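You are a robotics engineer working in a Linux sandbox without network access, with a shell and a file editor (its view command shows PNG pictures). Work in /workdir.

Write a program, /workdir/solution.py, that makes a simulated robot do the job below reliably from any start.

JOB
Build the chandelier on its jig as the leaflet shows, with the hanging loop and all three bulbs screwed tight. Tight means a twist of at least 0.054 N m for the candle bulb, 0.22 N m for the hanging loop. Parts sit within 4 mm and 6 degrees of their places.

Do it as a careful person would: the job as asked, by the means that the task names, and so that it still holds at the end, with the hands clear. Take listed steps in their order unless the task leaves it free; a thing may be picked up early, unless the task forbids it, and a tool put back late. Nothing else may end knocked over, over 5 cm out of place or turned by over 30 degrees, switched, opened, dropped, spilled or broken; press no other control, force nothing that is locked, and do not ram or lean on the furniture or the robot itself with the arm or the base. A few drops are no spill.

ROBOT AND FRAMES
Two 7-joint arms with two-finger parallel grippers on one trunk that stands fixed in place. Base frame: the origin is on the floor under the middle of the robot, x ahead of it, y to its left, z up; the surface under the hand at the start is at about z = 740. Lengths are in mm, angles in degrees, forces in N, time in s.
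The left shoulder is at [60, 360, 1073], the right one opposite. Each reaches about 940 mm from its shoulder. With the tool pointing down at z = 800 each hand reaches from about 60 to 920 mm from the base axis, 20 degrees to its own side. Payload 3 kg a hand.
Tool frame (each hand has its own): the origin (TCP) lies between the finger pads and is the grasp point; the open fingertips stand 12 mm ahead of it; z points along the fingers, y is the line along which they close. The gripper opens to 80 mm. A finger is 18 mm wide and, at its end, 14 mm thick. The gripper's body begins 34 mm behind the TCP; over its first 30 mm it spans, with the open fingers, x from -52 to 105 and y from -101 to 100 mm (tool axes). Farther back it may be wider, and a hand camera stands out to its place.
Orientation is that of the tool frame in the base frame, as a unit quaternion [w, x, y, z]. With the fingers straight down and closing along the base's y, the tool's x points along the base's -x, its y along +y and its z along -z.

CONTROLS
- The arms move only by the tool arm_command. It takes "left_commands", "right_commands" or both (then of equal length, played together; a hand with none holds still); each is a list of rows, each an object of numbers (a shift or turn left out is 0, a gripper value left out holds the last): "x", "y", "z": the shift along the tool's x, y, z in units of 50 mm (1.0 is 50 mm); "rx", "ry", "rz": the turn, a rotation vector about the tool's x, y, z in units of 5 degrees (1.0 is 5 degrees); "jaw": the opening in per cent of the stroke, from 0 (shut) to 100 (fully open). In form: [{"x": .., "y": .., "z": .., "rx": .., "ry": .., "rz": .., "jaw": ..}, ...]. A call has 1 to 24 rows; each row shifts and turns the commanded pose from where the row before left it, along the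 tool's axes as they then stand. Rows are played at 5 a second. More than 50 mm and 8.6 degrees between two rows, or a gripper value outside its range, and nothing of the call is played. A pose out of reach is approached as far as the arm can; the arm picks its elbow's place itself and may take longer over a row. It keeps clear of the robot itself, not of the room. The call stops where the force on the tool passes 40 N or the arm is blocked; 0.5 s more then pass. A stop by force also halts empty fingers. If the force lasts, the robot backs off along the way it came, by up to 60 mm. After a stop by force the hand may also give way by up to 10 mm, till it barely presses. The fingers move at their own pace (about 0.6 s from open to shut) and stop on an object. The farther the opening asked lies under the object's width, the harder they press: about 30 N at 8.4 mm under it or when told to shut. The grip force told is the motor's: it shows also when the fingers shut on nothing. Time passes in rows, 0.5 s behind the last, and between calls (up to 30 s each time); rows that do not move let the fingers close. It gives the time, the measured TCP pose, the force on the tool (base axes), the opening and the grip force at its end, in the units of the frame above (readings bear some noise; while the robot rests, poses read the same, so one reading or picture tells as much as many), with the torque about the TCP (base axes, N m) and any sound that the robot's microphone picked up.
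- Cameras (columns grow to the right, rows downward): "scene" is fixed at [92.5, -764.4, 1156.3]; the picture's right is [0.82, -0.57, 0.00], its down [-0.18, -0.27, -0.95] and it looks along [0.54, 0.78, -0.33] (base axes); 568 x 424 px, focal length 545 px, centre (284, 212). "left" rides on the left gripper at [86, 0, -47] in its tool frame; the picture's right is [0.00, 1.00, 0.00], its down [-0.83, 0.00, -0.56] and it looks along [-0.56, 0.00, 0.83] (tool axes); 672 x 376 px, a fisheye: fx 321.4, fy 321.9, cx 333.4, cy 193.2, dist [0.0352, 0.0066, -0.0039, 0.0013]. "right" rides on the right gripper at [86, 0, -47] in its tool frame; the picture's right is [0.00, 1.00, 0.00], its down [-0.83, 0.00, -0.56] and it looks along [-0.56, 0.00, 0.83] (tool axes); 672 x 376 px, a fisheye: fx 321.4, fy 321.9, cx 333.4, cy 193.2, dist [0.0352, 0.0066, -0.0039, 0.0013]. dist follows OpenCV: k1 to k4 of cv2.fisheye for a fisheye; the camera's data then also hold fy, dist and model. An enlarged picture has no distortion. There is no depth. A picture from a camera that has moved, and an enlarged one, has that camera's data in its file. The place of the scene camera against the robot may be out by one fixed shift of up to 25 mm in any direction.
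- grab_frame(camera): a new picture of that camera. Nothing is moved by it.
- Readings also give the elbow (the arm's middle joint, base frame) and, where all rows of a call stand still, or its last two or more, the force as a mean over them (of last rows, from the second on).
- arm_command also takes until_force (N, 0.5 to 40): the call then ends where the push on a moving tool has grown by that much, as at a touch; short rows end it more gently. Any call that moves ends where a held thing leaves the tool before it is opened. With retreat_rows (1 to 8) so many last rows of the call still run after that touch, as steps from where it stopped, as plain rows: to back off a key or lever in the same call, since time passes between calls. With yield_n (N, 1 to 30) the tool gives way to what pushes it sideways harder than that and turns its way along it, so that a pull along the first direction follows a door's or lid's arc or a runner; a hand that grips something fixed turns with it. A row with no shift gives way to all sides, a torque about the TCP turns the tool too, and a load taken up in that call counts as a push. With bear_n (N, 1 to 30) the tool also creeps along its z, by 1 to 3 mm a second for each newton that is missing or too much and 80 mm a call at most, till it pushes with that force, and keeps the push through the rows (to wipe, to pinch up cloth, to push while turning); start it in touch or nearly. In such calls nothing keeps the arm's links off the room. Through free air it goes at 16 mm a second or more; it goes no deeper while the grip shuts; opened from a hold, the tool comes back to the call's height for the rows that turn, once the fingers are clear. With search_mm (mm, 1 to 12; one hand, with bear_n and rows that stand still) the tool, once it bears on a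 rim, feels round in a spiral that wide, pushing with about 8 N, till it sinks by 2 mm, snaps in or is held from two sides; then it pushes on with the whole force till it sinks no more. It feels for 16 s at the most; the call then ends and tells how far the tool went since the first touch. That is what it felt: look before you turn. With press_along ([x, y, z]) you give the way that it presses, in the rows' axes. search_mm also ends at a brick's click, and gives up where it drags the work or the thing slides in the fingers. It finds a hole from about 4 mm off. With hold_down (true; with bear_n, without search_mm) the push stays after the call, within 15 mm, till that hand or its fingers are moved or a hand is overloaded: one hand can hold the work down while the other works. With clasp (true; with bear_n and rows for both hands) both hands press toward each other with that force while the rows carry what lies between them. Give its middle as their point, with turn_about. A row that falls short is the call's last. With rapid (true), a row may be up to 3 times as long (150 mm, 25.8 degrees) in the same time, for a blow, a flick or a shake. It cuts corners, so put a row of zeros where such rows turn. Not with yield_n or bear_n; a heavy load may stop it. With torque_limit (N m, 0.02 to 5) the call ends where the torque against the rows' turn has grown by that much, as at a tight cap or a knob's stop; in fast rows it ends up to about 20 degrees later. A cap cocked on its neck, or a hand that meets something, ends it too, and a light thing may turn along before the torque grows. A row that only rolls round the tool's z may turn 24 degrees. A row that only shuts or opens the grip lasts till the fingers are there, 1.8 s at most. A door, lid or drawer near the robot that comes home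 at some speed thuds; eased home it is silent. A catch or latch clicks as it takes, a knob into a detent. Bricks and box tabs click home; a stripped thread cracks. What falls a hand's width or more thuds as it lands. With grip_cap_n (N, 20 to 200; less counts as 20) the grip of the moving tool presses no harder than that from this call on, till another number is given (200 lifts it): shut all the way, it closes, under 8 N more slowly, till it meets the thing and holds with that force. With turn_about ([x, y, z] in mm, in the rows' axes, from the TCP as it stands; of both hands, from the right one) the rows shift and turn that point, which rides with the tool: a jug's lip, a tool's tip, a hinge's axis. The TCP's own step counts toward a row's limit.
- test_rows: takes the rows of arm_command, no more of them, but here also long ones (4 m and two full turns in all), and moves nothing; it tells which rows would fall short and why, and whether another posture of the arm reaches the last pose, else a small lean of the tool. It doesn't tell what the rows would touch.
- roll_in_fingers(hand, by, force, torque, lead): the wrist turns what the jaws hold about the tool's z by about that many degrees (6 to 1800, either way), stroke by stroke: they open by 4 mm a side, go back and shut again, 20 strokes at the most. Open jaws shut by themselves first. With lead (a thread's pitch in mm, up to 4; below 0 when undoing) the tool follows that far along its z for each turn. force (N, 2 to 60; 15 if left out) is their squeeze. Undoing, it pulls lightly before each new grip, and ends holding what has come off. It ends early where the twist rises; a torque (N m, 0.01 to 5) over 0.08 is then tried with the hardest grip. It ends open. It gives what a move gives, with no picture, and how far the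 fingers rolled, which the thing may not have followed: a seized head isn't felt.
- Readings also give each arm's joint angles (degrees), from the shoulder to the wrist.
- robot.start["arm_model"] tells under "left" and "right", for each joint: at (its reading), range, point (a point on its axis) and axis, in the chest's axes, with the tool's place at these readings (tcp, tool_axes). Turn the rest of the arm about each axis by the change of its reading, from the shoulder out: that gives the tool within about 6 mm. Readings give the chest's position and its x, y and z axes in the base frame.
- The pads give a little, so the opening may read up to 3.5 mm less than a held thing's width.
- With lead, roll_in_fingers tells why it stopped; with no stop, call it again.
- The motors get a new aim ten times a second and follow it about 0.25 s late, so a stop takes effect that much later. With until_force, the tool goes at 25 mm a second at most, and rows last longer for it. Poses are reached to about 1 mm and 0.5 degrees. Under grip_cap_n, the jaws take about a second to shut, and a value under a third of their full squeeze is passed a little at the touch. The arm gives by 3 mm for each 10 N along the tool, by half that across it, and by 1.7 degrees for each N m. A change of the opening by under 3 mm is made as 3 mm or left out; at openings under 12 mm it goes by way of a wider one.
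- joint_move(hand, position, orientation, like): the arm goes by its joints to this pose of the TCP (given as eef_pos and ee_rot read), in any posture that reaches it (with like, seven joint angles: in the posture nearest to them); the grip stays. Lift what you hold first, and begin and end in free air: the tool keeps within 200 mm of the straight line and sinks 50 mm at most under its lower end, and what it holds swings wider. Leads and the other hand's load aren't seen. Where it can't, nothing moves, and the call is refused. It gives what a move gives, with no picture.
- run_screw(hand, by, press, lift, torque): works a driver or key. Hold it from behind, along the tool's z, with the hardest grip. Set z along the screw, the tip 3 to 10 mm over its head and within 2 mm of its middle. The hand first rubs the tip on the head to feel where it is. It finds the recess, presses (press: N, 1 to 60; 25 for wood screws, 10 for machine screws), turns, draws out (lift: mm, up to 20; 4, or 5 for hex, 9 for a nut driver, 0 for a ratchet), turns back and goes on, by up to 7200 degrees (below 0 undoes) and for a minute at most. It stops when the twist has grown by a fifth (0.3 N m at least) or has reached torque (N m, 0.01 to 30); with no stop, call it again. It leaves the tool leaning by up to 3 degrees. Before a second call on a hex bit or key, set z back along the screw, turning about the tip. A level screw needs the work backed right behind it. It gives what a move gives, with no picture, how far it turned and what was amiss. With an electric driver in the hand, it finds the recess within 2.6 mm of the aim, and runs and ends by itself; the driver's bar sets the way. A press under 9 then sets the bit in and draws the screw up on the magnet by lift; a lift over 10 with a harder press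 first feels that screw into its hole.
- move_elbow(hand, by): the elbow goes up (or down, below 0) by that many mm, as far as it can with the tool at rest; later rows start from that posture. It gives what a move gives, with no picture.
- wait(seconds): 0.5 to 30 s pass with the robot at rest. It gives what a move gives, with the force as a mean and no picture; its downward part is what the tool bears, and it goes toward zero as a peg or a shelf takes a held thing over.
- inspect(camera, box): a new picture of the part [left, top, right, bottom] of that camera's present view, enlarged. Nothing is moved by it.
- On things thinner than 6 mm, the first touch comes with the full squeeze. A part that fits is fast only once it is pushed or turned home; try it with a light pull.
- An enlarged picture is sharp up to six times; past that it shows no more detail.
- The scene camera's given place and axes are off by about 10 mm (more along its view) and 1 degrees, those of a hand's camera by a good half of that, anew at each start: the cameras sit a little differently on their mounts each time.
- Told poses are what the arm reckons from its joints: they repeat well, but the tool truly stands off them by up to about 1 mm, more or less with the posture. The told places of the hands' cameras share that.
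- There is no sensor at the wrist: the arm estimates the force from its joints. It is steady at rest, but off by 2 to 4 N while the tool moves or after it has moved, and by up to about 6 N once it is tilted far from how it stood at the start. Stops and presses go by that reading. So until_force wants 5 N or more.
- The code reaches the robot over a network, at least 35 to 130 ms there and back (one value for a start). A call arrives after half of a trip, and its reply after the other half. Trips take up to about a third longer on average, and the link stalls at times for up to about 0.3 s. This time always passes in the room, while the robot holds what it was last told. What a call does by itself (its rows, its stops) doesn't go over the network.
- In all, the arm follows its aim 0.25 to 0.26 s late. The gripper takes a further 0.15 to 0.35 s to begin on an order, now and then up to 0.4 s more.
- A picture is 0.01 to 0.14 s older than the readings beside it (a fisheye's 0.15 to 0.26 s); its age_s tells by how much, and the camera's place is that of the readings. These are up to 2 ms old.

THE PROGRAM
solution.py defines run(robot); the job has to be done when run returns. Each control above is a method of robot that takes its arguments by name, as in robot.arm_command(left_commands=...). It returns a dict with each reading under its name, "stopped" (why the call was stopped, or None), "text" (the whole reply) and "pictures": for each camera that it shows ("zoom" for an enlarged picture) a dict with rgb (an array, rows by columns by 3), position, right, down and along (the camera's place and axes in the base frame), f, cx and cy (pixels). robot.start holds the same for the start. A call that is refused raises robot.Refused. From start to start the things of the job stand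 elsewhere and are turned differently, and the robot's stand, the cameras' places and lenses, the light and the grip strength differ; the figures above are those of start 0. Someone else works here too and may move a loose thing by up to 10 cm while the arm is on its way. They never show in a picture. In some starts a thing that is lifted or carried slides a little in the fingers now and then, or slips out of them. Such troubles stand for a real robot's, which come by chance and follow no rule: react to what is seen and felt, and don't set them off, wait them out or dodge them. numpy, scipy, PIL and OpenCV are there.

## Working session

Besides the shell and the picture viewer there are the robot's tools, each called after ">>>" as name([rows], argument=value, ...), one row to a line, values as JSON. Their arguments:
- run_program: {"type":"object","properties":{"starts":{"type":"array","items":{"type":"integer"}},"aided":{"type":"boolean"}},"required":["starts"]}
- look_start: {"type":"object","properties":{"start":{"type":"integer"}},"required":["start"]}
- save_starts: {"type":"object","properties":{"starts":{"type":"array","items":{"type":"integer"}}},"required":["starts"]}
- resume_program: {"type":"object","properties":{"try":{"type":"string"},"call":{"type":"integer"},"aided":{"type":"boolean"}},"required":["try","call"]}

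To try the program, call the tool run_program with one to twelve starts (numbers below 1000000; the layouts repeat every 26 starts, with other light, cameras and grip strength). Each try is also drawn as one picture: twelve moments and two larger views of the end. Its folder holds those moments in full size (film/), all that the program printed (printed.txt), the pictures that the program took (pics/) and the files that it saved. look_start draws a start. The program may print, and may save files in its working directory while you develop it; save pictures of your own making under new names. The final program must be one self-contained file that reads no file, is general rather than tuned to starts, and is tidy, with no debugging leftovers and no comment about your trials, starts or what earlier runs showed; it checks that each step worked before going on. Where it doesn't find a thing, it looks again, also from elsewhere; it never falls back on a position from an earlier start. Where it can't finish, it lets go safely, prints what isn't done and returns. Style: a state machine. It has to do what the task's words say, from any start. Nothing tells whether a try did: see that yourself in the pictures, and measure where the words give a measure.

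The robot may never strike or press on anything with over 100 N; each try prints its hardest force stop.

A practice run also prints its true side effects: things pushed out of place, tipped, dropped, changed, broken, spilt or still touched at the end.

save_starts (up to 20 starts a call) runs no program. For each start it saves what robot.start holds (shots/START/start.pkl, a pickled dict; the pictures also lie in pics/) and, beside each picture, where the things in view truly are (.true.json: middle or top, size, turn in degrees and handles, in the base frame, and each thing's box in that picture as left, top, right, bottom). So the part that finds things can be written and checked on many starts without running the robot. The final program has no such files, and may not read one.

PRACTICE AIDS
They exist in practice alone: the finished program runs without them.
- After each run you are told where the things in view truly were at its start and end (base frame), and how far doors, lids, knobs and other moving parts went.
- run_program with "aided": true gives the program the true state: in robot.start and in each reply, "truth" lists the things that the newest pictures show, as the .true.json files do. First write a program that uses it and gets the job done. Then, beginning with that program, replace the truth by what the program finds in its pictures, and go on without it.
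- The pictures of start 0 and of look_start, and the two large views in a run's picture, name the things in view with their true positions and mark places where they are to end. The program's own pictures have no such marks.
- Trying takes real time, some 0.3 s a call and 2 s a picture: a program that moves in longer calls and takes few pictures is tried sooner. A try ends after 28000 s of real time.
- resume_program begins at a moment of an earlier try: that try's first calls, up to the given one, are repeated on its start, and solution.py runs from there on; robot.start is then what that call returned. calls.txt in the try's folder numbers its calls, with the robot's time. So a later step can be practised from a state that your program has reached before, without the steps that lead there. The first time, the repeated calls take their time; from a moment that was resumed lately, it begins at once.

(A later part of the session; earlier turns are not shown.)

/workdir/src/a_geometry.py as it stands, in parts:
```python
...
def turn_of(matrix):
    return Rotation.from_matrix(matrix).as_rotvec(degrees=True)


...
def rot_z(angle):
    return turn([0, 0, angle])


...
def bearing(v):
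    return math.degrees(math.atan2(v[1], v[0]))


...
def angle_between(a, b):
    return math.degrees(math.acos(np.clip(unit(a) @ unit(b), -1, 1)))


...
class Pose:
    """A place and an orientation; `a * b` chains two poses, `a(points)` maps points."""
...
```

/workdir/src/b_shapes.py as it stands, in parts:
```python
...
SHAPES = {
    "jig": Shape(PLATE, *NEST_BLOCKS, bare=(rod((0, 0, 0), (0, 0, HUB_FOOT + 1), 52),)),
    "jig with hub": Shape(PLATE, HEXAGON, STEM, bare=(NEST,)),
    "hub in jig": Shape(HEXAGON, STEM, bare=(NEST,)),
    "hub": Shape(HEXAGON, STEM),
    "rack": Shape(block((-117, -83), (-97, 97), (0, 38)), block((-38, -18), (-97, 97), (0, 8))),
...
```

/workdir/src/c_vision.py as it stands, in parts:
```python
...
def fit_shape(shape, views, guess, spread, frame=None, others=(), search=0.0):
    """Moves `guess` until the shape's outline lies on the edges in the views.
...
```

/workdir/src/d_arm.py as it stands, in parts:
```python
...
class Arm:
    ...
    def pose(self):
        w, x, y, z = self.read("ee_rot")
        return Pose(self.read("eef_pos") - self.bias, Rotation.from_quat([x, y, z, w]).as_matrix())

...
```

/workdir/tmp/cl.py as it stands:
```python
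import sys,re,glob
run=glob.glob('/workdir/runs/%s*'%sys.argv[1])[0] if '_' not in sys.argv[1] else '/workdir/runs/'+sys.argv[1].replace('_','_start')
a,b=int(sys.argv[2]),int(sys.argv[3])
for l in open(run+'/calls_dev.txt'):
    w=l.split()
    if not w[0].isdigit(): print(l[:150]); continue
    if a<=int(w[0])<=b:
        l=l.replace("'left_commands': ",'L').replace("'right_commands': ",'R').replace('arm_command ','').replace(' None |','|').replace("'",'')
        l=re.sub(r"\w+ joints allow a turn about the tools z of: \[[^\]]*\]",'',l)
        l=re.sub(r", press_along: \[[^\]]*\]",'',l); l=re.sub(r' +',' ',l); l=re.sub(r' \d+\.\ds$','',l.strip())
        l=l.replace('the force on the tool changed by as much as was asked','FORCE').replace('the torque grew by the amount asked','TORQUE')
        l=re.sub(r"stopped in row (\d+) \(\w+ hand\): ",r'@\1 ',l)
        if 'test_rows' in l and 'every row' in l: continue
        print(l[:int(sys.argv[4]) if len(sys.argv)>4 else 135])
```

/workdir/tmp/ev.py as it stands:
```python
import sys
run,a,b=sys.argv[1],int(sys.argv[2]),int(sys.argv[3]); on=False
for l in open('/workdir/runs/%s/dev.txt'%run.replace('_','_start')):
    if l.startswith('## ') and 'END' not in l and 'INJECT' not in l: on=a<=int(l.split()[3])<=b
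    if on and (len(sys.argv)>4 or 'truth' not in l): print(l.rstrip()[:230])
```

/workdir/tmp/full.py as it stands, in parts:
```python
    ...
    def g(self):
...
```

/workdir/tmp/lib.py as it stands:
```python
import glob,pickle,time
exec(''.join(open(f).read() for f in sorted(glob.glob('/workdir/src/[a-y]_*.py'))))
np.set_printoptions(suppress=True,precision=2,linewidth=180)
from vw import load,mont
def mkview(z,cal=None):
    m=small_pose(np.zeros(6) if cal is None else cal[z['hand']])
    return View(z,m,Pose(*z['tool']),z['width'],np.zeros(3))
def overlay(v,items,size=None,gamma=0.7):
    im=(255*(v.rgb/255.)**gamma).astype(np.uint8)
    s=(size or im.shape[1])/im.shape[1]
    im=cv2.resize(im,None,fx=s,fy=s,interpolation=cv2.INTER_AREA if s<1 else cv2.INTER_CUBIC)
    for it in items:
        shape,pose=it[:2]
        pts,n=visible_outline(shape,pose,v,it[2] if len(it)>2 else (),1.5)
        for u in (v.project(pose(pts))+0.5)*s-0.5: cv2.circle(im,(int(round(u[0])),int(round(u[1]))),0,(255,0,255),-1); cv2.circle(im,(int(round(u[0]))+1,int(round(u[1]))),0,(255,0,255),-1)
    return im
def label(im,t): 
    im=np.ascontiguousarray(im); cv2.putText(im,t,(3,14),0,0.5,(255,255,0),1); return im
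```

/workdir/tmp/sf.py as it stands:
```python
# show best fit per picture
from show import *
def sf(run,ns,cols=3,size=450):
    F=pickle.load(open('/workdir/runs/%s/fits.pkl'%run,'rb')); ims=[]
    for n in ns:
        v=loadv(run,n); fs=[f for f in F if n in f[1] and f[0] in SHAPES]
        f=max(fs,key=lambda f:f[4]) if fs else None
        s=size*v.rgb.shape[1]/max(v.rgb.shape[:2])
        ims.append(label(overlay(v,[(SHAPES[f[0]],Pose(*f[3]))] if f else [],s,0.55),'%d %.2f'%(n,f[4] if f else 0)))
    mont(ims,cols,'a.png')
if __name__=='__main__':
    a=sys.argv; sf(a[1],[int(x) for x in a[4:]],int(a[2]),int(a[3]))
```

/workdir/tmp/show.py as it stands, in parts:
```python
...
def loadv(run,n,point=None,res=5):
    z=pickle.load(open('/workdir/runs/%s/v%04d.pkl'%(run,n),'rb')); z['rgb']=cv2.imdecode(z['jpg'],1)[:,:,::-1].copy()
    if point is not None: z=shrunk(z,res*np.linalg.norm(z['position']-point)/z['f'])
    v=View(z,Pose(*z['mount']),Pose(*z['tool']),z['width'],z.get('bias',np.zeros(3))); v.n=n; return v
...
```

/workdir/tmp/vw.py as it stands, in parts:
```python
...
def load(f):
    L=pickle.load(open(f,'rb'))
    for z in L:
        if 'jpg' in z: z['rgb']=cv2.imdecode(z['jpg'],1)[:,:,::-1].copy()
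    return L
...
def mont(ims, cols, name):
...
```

```bash
cd /workdir/tmp; python3 cl.py 044_99 1207 1250 260 | cut -c1-215; python3 ev.py 044_99 1203 1232 | grep "fit" | cut -c1-150 | awk '{print}' | sort -k1,1 -s | head -0; python3 sf.py 044_start99 3 400 $(ls ../runs/044_start99/v12[0-6]*.pkl | sed 's/.*v0*\([0-9]*\).pkl/\1/' | head -6)
```

```text
1207 1768.0 joint_move {hand: right, position: [766.1999999999884, -345.9000000000004, 886.1999999999942], orientation: [0.00099988252070559, 0.014998237810580016, 0.9998825207053201, -0.0029996475621160905], like: 
1208 1769.7 {R6} p [ 766. -345.3 804. ] F [-0.6 0.4 1.9] M [-0.08, 0.12, 0.18] w 28.9 0.0 None q [1, 48, 0, 88, 0, 45, 3] e [349, -355, 1225] |
1209 inspect {camera: right, box: [258, 195, 385, 358]}
1210 1770.7 {R1, until_force: 12} p [ 764.6 -342.4 800. ] F [-0.7 0.3 1.9] M [-0.17, -0.12, 0.13] w 28.9 0.1 None q [2, 48, 0, 88, 0, 44, 5] e [349, -352, 1224] |
1211 1771.5 {R1, until_force: 12} p [ 763.7 -343.3 793.9] F [-1.1 1.2 2. ] M [-0.35, -0.05, 0.17] w 28.9 0.1 None q [1, 48, 0, 88, 0, 44, 5] e [351, -353, 1221] |
1212 1773.7 {R8, until_force: 8} p [ 764. -341.3 758.8] F [-1. 0.4 1.2] M [-0.23, -0.07, 0.18] w 28.9 0.0 None q [2, 52, 0, 86, 0, 41, 5] e [361, -352, 1200] |
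1213 1774.8 {R1} p [ 764. -341.3 758.8] F [-1.1 0.3 1.1] M [-0.24, -0.06, 0.16] w 9.9 24.4 None q [2, 52, 0, 86, 0, 41, 5] e [361, -352, 1200] |
1214 1775.9 {R3} p [ 763.4 -341.2 793.3] F [-0.2 0.6 0.9] M [-0.29, 0.02, 0.09] w 10.9 0.1 None q [2, 48, 0, 88, 0, 44, 5] e [351, -352, 1221] |
1215 1777.0 wait {seconds: 0.5} p [ 763.6 -341.1 793.5] F [-0.4 0.6 0.8] M [-0.28, 0.01, 0.09] w 9.9 24.4 None q [2, 48, 0, 88, 0, 44, 5] e [351, -352, 1221] |
1216 1778.1 {L1} p [ 401.4 320.7 1080.3] F [ 0.3 -0.6 -1. ] M [0.06, 0.16, -0.08] w 49.6 0.1 None q [7, -38, 0, 152, 0, 65, 6] e [-67, 376, 1374] |
1218 1781.2 {R11} p [ 618.3 -211.2 891.8] F [-0.9 0.4 -0.5] M [-0.14, -0.15, 0.06] w 9.9 24.4 None q [-7, 20, 20, 124, 17, 35, -34] e [242, -355, 1344] |
1219 1782.5 joint_move {hand: right, position: [618.2999999999989, -211.1999999999999, 891.7999999999993], orientation: [0.04198807707892403, -0.2699233526502259, 0.9517297471222781, 0.13996025692974695], like: [9.9
1220 1783.3 joint_move {hand: right, position: [618.2999999999992, -211.20000000000041, 891.799999999999], orientation: [0.0419880770789241, -0.2699233526502259, 0.9517297471222782, 0.1399602569297468], like: [12.31
1221 1786.7 {R14} p [379.8 -0.6 928.5] F [-1.4 -0.7 -0.4] M [-0.04, -0.05, 0.16] w 9.9 24.2 None q [30, -1, 16, 148, 92, 29, -128] e [113, -304, 1390] |
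1222 1787.8 joint_move {hand: right, position: [379.7999999999999, -0.600000000000126, 928.5000000000001], orientation: [-0.26399155240548255, 0.6559790090075622, -0.6559790090075621, -0.2639915524054823], like: [45
1223 1789.5 {R6} p [380. 0.4 928.6] F [-1.5 -1.2 -0.2] M [-0.05, -0.1, 0.15] w 9.9 23.9 None q [30, -1, 16, 148, 92, 29, -128] e [113, -304, 1390] |
1224 inspect {camera: right, box: [247, 298, 392, 376]}
1225 1792.6 wait {seconds: 0.5} p [380. 0.4 928.6] F [-1.4 -1.2 -0.4] M [-0.02, -0.1, 0.16] w 9.9 23.6 None q [30, -1, 16, 148, 92, 29, -128] e [113, -304, 1390] |
1226 1793.3 {L1} p [ 401.4 320.7 1080.3] F [ 0.5 -0.2 -1.2] M [-0.02, 0.27, -0.07] w 49.6 0.1 None q [7, -38, 0, 152, 0, 65, 6] e [-67, 376, 1374] |
1227 1794.4 wait {seconds: 0.5} p [380. 0.4 928.6] F [-1.4 -1.3 -0.4] M [-0.02, -0.09, 0.15] w 9.9 23.9 None q [30, -1, 16, 148, 92, 29, -128] e [113, -304, 1390] |
1229 1799.9 {R24} p [ 689.1 -392.7 890.5] F [-2. 0.4 0. ] M [-0.03, -0.19, 0.05] w 9.9 24.1 None q [7, 44, -14, 79, 10, 86, 8] e [337, -347, 1246] |
1230 1801.1 joint_move {hand: right, position: [689.0999999999918, -392.6999999999997, 890.4999999999955], orientation: [-0.23294247031387164, 0.14396444517252155, 0.9617624739997612, -0.004998765457379317], like: [
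1231 1802.8 {R6} p [ 694.2 -392.9 801.6] F [-7.5 1.2 34.3] M [-0.19, -0.18, 0.02] w 9.9 24.0 None q [-3, 52, -1, 78, 2, 77, 13] e [358, -376, 1205] |
1232 1803.9 wait {seconds: 0.5} p [ 694.5 -393. 801.6] F [-6.2 0.9 33.8] M [-0.21, -0.25, 0.03] w 9.9 23.2 None q [-3, 51, -1, 78, 2, 76, 13] e [358, -376, 1206] |
1234 1806.4 {R9} p [ 685.4 -392.8 875.2] F [-1.9 0. 0. ] M [-0.03, -0.28, 0.08] w 9.9 24.0 None q [-5, 41, -2, 85, 15, 79, 34] e [329, -388, 1257] |
1235 1807.4 wait {seconds: 0.5} p [ 685.4 -392.9 875. ] F [-1.7 -0.1 -0.1] M [-0.04, -0.26, 0.09] w 9.9 24.2 None q [-5, 41, -2, 85, 15, 79, 34] e [329, -388, 1256] |
1237 1810.5 {R12} p [ 690.3 -392.2 891. ] F [-1.2 0.6 0.5] M [-0.04, -0.05, 0.05] w 9.9 23.9 None q [-1, 41, 1, 82, -11, 82, -9] e [331, -362, 1256] |
1238 1812.2 {R6} p [ 693.8 -391.5 801.8] F [-7.4 0.8 34.3] M [-0.31, 0.01, 0.16] w 9.9 24.7 None q [0, 50, 0, 80, -11, 74, -7] e [356, -361, 1212] |
1239 1813.3 wait {seconds: 0.5} p [ 694.2 -391.5 801.8] F [-6.6 0.7 33.9] M [-0.31, -0.08, 0.16] w 9.9 24.0 None q [0, 50, 0, 81, -11, 74, -7] e [356, -361, 1212] |
1241 1815.8 {R9} p [ 686.9 -392.9 874.3] F [-0.7 1.3 -0.2] M [-0.27, -0.07, 0.01] w 9.9 24.5 None q [0, 38, 2, 92, -23, 70, -29] e [318, -355, 1274] |
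1242 1816.8 wait {seconds: 0.5} p [ 686.8 -393. 874.4] F [-0.8 1.3 -0.1] M [-0.29, -0.07, 0.02] w 9.9 24.0 None q [0, 38, 2, 92, -23, 70, -29] e [318, -355, 1274] |
1244 1819.1 {R8} p [ 690.8 -392.5 892.4] F [ 0.3 -0.1 0. ] M [-0.19, 0.12, 0.02] w 9.5 24.0 None q [-1, 30, 4, 104, -35, 57, -48] e [290, -357, 1305] |
1245 1820.0 joint_move {hand: right, position: [690.799999999638, -392.4999999999823, 892.3999999996754], orientation: [-0.15900516775191473, -0.5790188184174189, 0.7820254162390453, -0.1670054277645773], like: [3.0
1246 1821.7 {R6} p [ 693.7 -391.3 801. ] F [-5.9 -0.2 34.4] M [-0.09, 0.38, 0.02] w 9.9 23.9 None q [4, 40, -2, 102, -35, 48, -44] e [327, -345, 1260] |
1247 1822.8 wait {seconds: 0.5} p [ 693.8 -391.4 800.9] F [-5.5 -0.3 33.7] M [-0.09, 0.32, 0.04] w 9.9 24.6 None q [4, 40, -2, 102, -35, 48, -44] e [327, -345, 1260] |
1249 1827.1 {R18} p [ 687.8 -393.1 876.9] F [-2. 0. -0.4] M [0.0, -0.2, 0.07] w 9.9 23.7 None q [0, 44, -5, 79, 4, 84, 11] e [339, -367, 1242] |
1250 1827.8 {R1} p [ 689.1 -393. 890.1] F [-1.8 -0.4 -1.7] M [0.09, -0.06, 0.0] w 9.9 24.1 None q [0, 43, -5, 79, 4, 85, 12] e [336, -367, 1248] |
```

View /workdir/tmp/a.png

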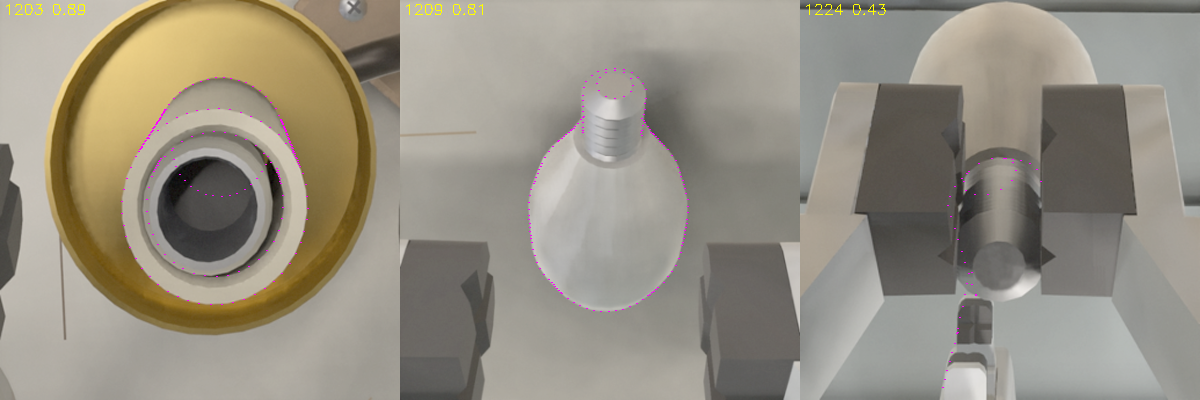

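```bash
cd /workdir/tmp; cat > t22.py <<'EOF'
from show import *
import collections,os
S=collections.defaultdict(list)
for r in sorted(glob.glob('/workdir/runs/04[0-4]*')):
    run=os.path.basename(r)
    try: F=pickle.load(open(r+'/fits.pkl','rb'))
    except: continue
    by=collections.defaultdict(list)
    for f in F:
        if len(f[1])==1: by[f[1][0]].append(f)
    ff={}; last={}
    for l in open(r+'/calls_dev.txt'):
        w=l.split()
        if ' w ' in l and ' q ' in l:
            h='left' if 'left' in l.split(' p ')[0] else 'right'
            if w[2]!='wait': last[h]=float(l.split(' w ')[1].split()[1])
        if w[1]=='inspect': h='left' if 'left' in l else 'right'; ff[int(w[0])]=last.get(h,0)
    for n,fs in by.items():
        if ff.get(n,0)>10 and len(fs)>=2:
            z=pickle.load(open(r+'/v%04d.pkl'%n,'rb')); T=Pose(*z['tool']); g=Pose(*fs[0][2]); b=max(fs,key=lambda f:f[4])
            cw=angle_between(g.axis,T.axis)<125
            S[fs[0][0],cw].append((round(b[4],2),run[:3]+'_'+run[9:],n,round(np.linalg.norm(turn_of(b[3][1]@g.R.T)))))
for k,v in sorted(S.items()):
    v.sort(); print(k,len(v),'p10 %.2f med %.2f'%(v[len(v)//10][0],v[len(v)//2][0]),v[:4])
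EOF
python3 t22.py | cut -c1-250
```

```text
('arm', False) 145 p10 0.59 med 0.65 [(0.46, '041_73', 555, 1), (0.49, '041_67', 315, 1), (0.52, '043_47', 458, 2), (0.53, '041_73', 566, 2)]
('arm', True) 11 p10 0.31 med 0.37 [(0.3, '041_73', 439, 1), (0.31, '041_73', 464, 1), (0.31, '041_73', 488, 0), (0.32, '041_73', 430, 2)]
('bulb', False) 93 p10 0.64 med 0.71 [(0.58, '041_62', 261, 6), (0.6, '041_67', 1136, 0), (0.6, '042_37', 941, 1), (0.62, '040_60', 1290, 0)]
('bulb', True) 133 p10 0.52 med 0.67 [(0.16, '040_62', 239, 1), (0.32, '040_64', 1251, 3), (0.38, '040_64', 1258, 0), (0.41, '041_67', 915, 17)]
('collar', False) 50 p10 0.66 med 0.70 [(0.62, '042_37', 437, 1), (0.64, '041_62', 561, 1), (0.64, '043_37', 767, 0), (0.65, '044_85', 422, 1)]
('column', False) 55 p10 0.69 med 0.77 [(0.67, '040_60', 394, 0), (0.67, '040_65', 332, 1), (0.68, '043_37', 661, 1), (0.69, '041_67', 444, 0)]
('column', True) 6 p10 0.73 med 0.78 [(0.73, '043_37', 488, 13), (0.73, '043_37', 639, 0), (0.75, '043_37', 499, 2), (0.78, '043_37', 583, 0)]
('cover', False) 48 p10 0.74 med 0.78 [(0.71, '043_26', 309, 0), (0.72, '040_60', 362, 0), (0.74, '040_63', 429, 0), (0.74, '040_64', 339, 0)]
('cup', False) 151 p10 0.60 med 0.67 [(0.51, '043_26', 767, 1), (0.55, '041_62', 851, 1), (0.56, '040_64', 821, 0), (0.56, '041_62', 882, 0)]
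('hub', False) 26 p10 0.78 med 0.86 [(0.77, '041_62', 220, 0), (0.78, '044_94', 219, 0), (0.78, '044_94', 226, 0), (0.79, '041_62', 225, 0)]
('loop', False) 44 p10 0.63 med 0.72 [(0.54, '040_65', 417, 2), (0.59, '041_67', 538, 5), (0.59, '042_37', 508, 1), (0.61, '044_94', 676, 0)]
('loop', True) 83 p10 0.65 med 0.72 [(0.3, '041_62', 310, 34), (0.33, '041_62', 316, 32), (0.53, '044_79', 474, 1), (0.55, '041_67', 511, 0)]
('shade', False) 140 p10 0.64 med 0.74 [(0.51, '041_62', 284, 0), (0.57, '044_89', 1362, 0), (0.59, '043_26', 202, 0), (0.6, '041_62', 1674, 1)]
('sleeve', False) 136 p10 0.78 med 0.83 [(0.4, '042_73', 812, 0), (0.41, '042_73', 816, 0), (0.68, '043_33', 908, 0), (0.71, '044_89', 837, 0)]
('sleeve', True) 4 p10 0.80 med 0.83 [(0.8, '044_94', 1069, 2), (0.82, '044_94', 372, 0), (0.83, '044_94', 367, 3), (0.83, '044_94', 1078, 1)]
```

```bash
cd /workdir/tmp; cat > t23.py <<'EOF'
from show import *
ims=[]
for run,n in (('040_start62',239),('040_start64',1251),('040_start64',1258),('041_start67',915),('041_start62',310),('042_start73',812)):
    F=pickle.load(open('/workdir/runs/%s/fits.pkl'%run,'rb')); v=loadv(run,n); f=max([f for f in F if n in f[1]],key=lambda f:f[4])
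    ims.append(label(overlay(v,[(SHAPES[f[0]],Pose(*f[3]))],340*v.rgb.shape[1]/max(v.rgb.shape[:2]),0.55),'%s %d %.2f'%(run,n,f[4])))
mont(ims,3,'a.png')
EOF
python3 t23.py; for r in ../runs/04[0-4]*; do awk -v r=$(basename $r) '/ w [0-9.]+ [0-9.]+ /{split($0,a," w "); split(a[2],b," "); h=($0~/left/)?"l":"r"; if($3!="wait"){ if(p2[h]>15&&p1[h]<8&&b[2]>15&&(w1[h]-b[1])^2<9) print r,$1,w1[h],p1[h]; p2[h]=p1[h]; p1[h]=b[2]; w1[h]=b[1]} }' $r/calls_dev.txt; done | head
```

```text
044_start99 1218 10.9 0.1
```

View /workdir/tmp/a.png

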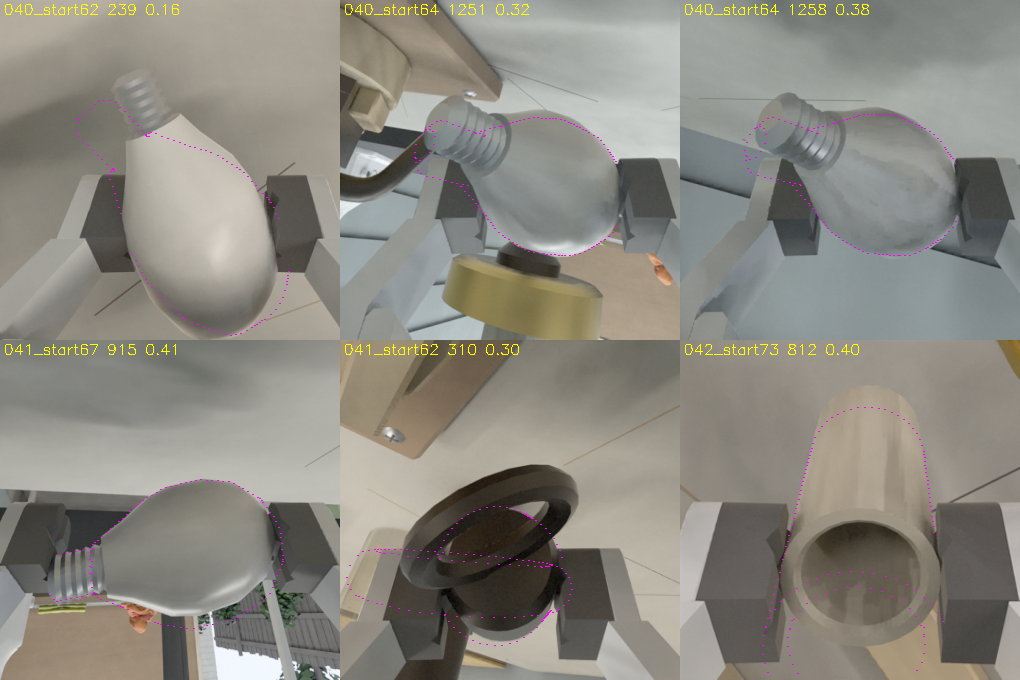

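```bash
cd /workdir/tmp; cat > t24.py <<'EOF'
from show import *
F=pickle.load(open('/workdir/runs/044_start85/fits.pkl','rb'))
for f in F:
    if f[0]=='loop' and len(f[1])==1 and f[1][0]>600:
        z=pickle.load(open('/workdir/runs/044_start85/v%04d.pkl'%f[1][0],'rb')); T=z['truth']; T=T['things'] if isinstance(T,dict) else T
        print(f[1],'guess %.0f fit %.0f score %.2f'%(bearing(f[2][1][:,0]),bearing(f[3][1][:,0]),f[4]),[(x['centre'],x['yaw']) for x in T if 'loop' in x['name']])
v=loadv('044_start85',669); f=[f for f in F if f[1]==[669]][0]
for y in range(-60,61,15):
    g=Pose(*f[2]); r=fit_shape(SHAPES['loop'],[v],g*Pose(R=rot_z(y)),[2,2,4,1,1,10],Pose(g(SHAPES['loop'].middle)),[],8); print(y,'%.0f %.2f'%(bearing(r.pose.R[:,0]),r.score),r.pose.p)
EOF
python3 t24.py | cut -c1-150 | tail -22
for r in ../runs/04[0-4]*; do a=$(grep "## screw" $r/dev.txt | grep loop | head -1 | awk '{print $4}'); b=$(grep -A1000 "## screw call $a " $r/dev.txt | grep "^## \(plan\|recover\)" | head -1 | awk '{print $4}'); [ -n "$a" ] && awk -v a=$a -v b=$b -v r=$(basename $r) '$1>a&&$1<=b&&/ w /{split($0,x," w "); split(x[2],y," "); if(y[2]>15&&y[1]<20){f=y[2]; last=y[1]; split(x[1],m,"M \\["); split(m[2],mm,","); tw=mm[3]} else if(last){s[++n]=last"/"tw; last=0}} END{print r,f,s[n-2],s[n-1],s[n]}' $r/calls_dev.txt; done
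```

```text
[669] guess 61 fit 59 score 0.42 []
[683] guess 59 fit 61 score 0.48 []
[704] guess 61 fit 61 score 0.42 []
[725] guess 61 fit 60 score 0.40 []
[750] guess 60 fit 60 score 0.45 []
[772] guess 60 fit 59 score 0.38 []
[797] guess 59 fit 57 score 0.38 []
[819] guess 57 fit 62 score 0.44 []
[842] guess 62 fit 64 score 0.42 []
[864] guess 64 fit 63 score 0.36 []
[886] guess 63 fit 61 score 0.43 []
-60 -0 0.35 [ 511.3  -100.3   941.12]
-45 14 0.33 [ 511.31 -100.32  941.13]
-30 32 0.33 [ 511.21 -100.33  940.95]
-15 48 0.35 [ 511.25 -100.33  941.02]
0 59 0.42 [ 511.24 -100.34  940.95]
15 81 0.54 [ 511.21 -100.33  940.95]
30 86 0.81 [ 511.12 -100.37  940.84]
45 104 0.51 [ 511.2  -100.36  940.9 ]
60 120 0.49 [ 511.24 -100.34  940.99]
040_start60 42.1 5.1/ 0.13] 5.3/ 0.49] 5.3/ 0.57]
040_start61 27.9 5.3/ 0.15] 5.3/ 0.49] 5.7/ 0.61]
040_start63 33.7 5.1/ -0.09] 5.3/ 0.36] 5.3/ 0.33]
040_start64 35.1 5.4/ 0.23] 5.1/ 0.65] 5.4/ 0.56]
040_start65 27.8 5.3/ 0.25] 5.5/ 0.67] 5.5/ 0.69]
041_start62    
041_start67 27.0 5.3/ 0.08] 6.0/ 0.69] 6.6/ 0.64]
041_start72 29.0 5.3/ 0.36] 5.3/ 0.34] 5.3/ 0.41]
041_start74 32.2 5.2/ 0.07] 5.5/ 0.41] 5.7/ 0.48]
041_start76 27.7 5.3/ -0.08] 5.7/ 0.57] 6.5/ 0.55]
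041_start77 28.0 5.2/ 0.08] 5.5/ 0.41] 5.5/ 0.65]
042_start37 25.8 5.5/ 0.26] 5.5/ 0.47] 5.9/ 0.49]
042_start73 37.5 5.1/ 0.14] 5.1/ 0.37] 5.3/ 0.58]
043_start26 40.2 5.1/ 0.51] 5.4/ 0.79] 5.4/ 0.77]
043_start33 42.0 5.0/ 0.08] 5.0/ 0.55] 5.2/ 0.58]
043_start37 25.4 5.3/ 0.06] 6.1/ 0.54] 6.5/ 0.57]
043_start47 32.7 5.3/ -0.09] 5.5/ 0.43] 5.9/ 0.5]
044_start79 41.5 5.2/ 0.2] 5.2/ 0.66] 5.6/ 0.71]
044_start85 22.2 5.3/ 0.02] 12.9/ 0.55] 13.8/ 0.57]
044_start89 23.1 5.3/ 0.13] 9.2/ 0.56] 10.1/ 0.55]
044_start94 31.9 5.1/ 0.13] 5.3/ 0.44] 5.8/ 0.45]
044_start99 23.7 5.4/ 0.21] 5.8/ 0.44] 6.1/ 0.54]
```

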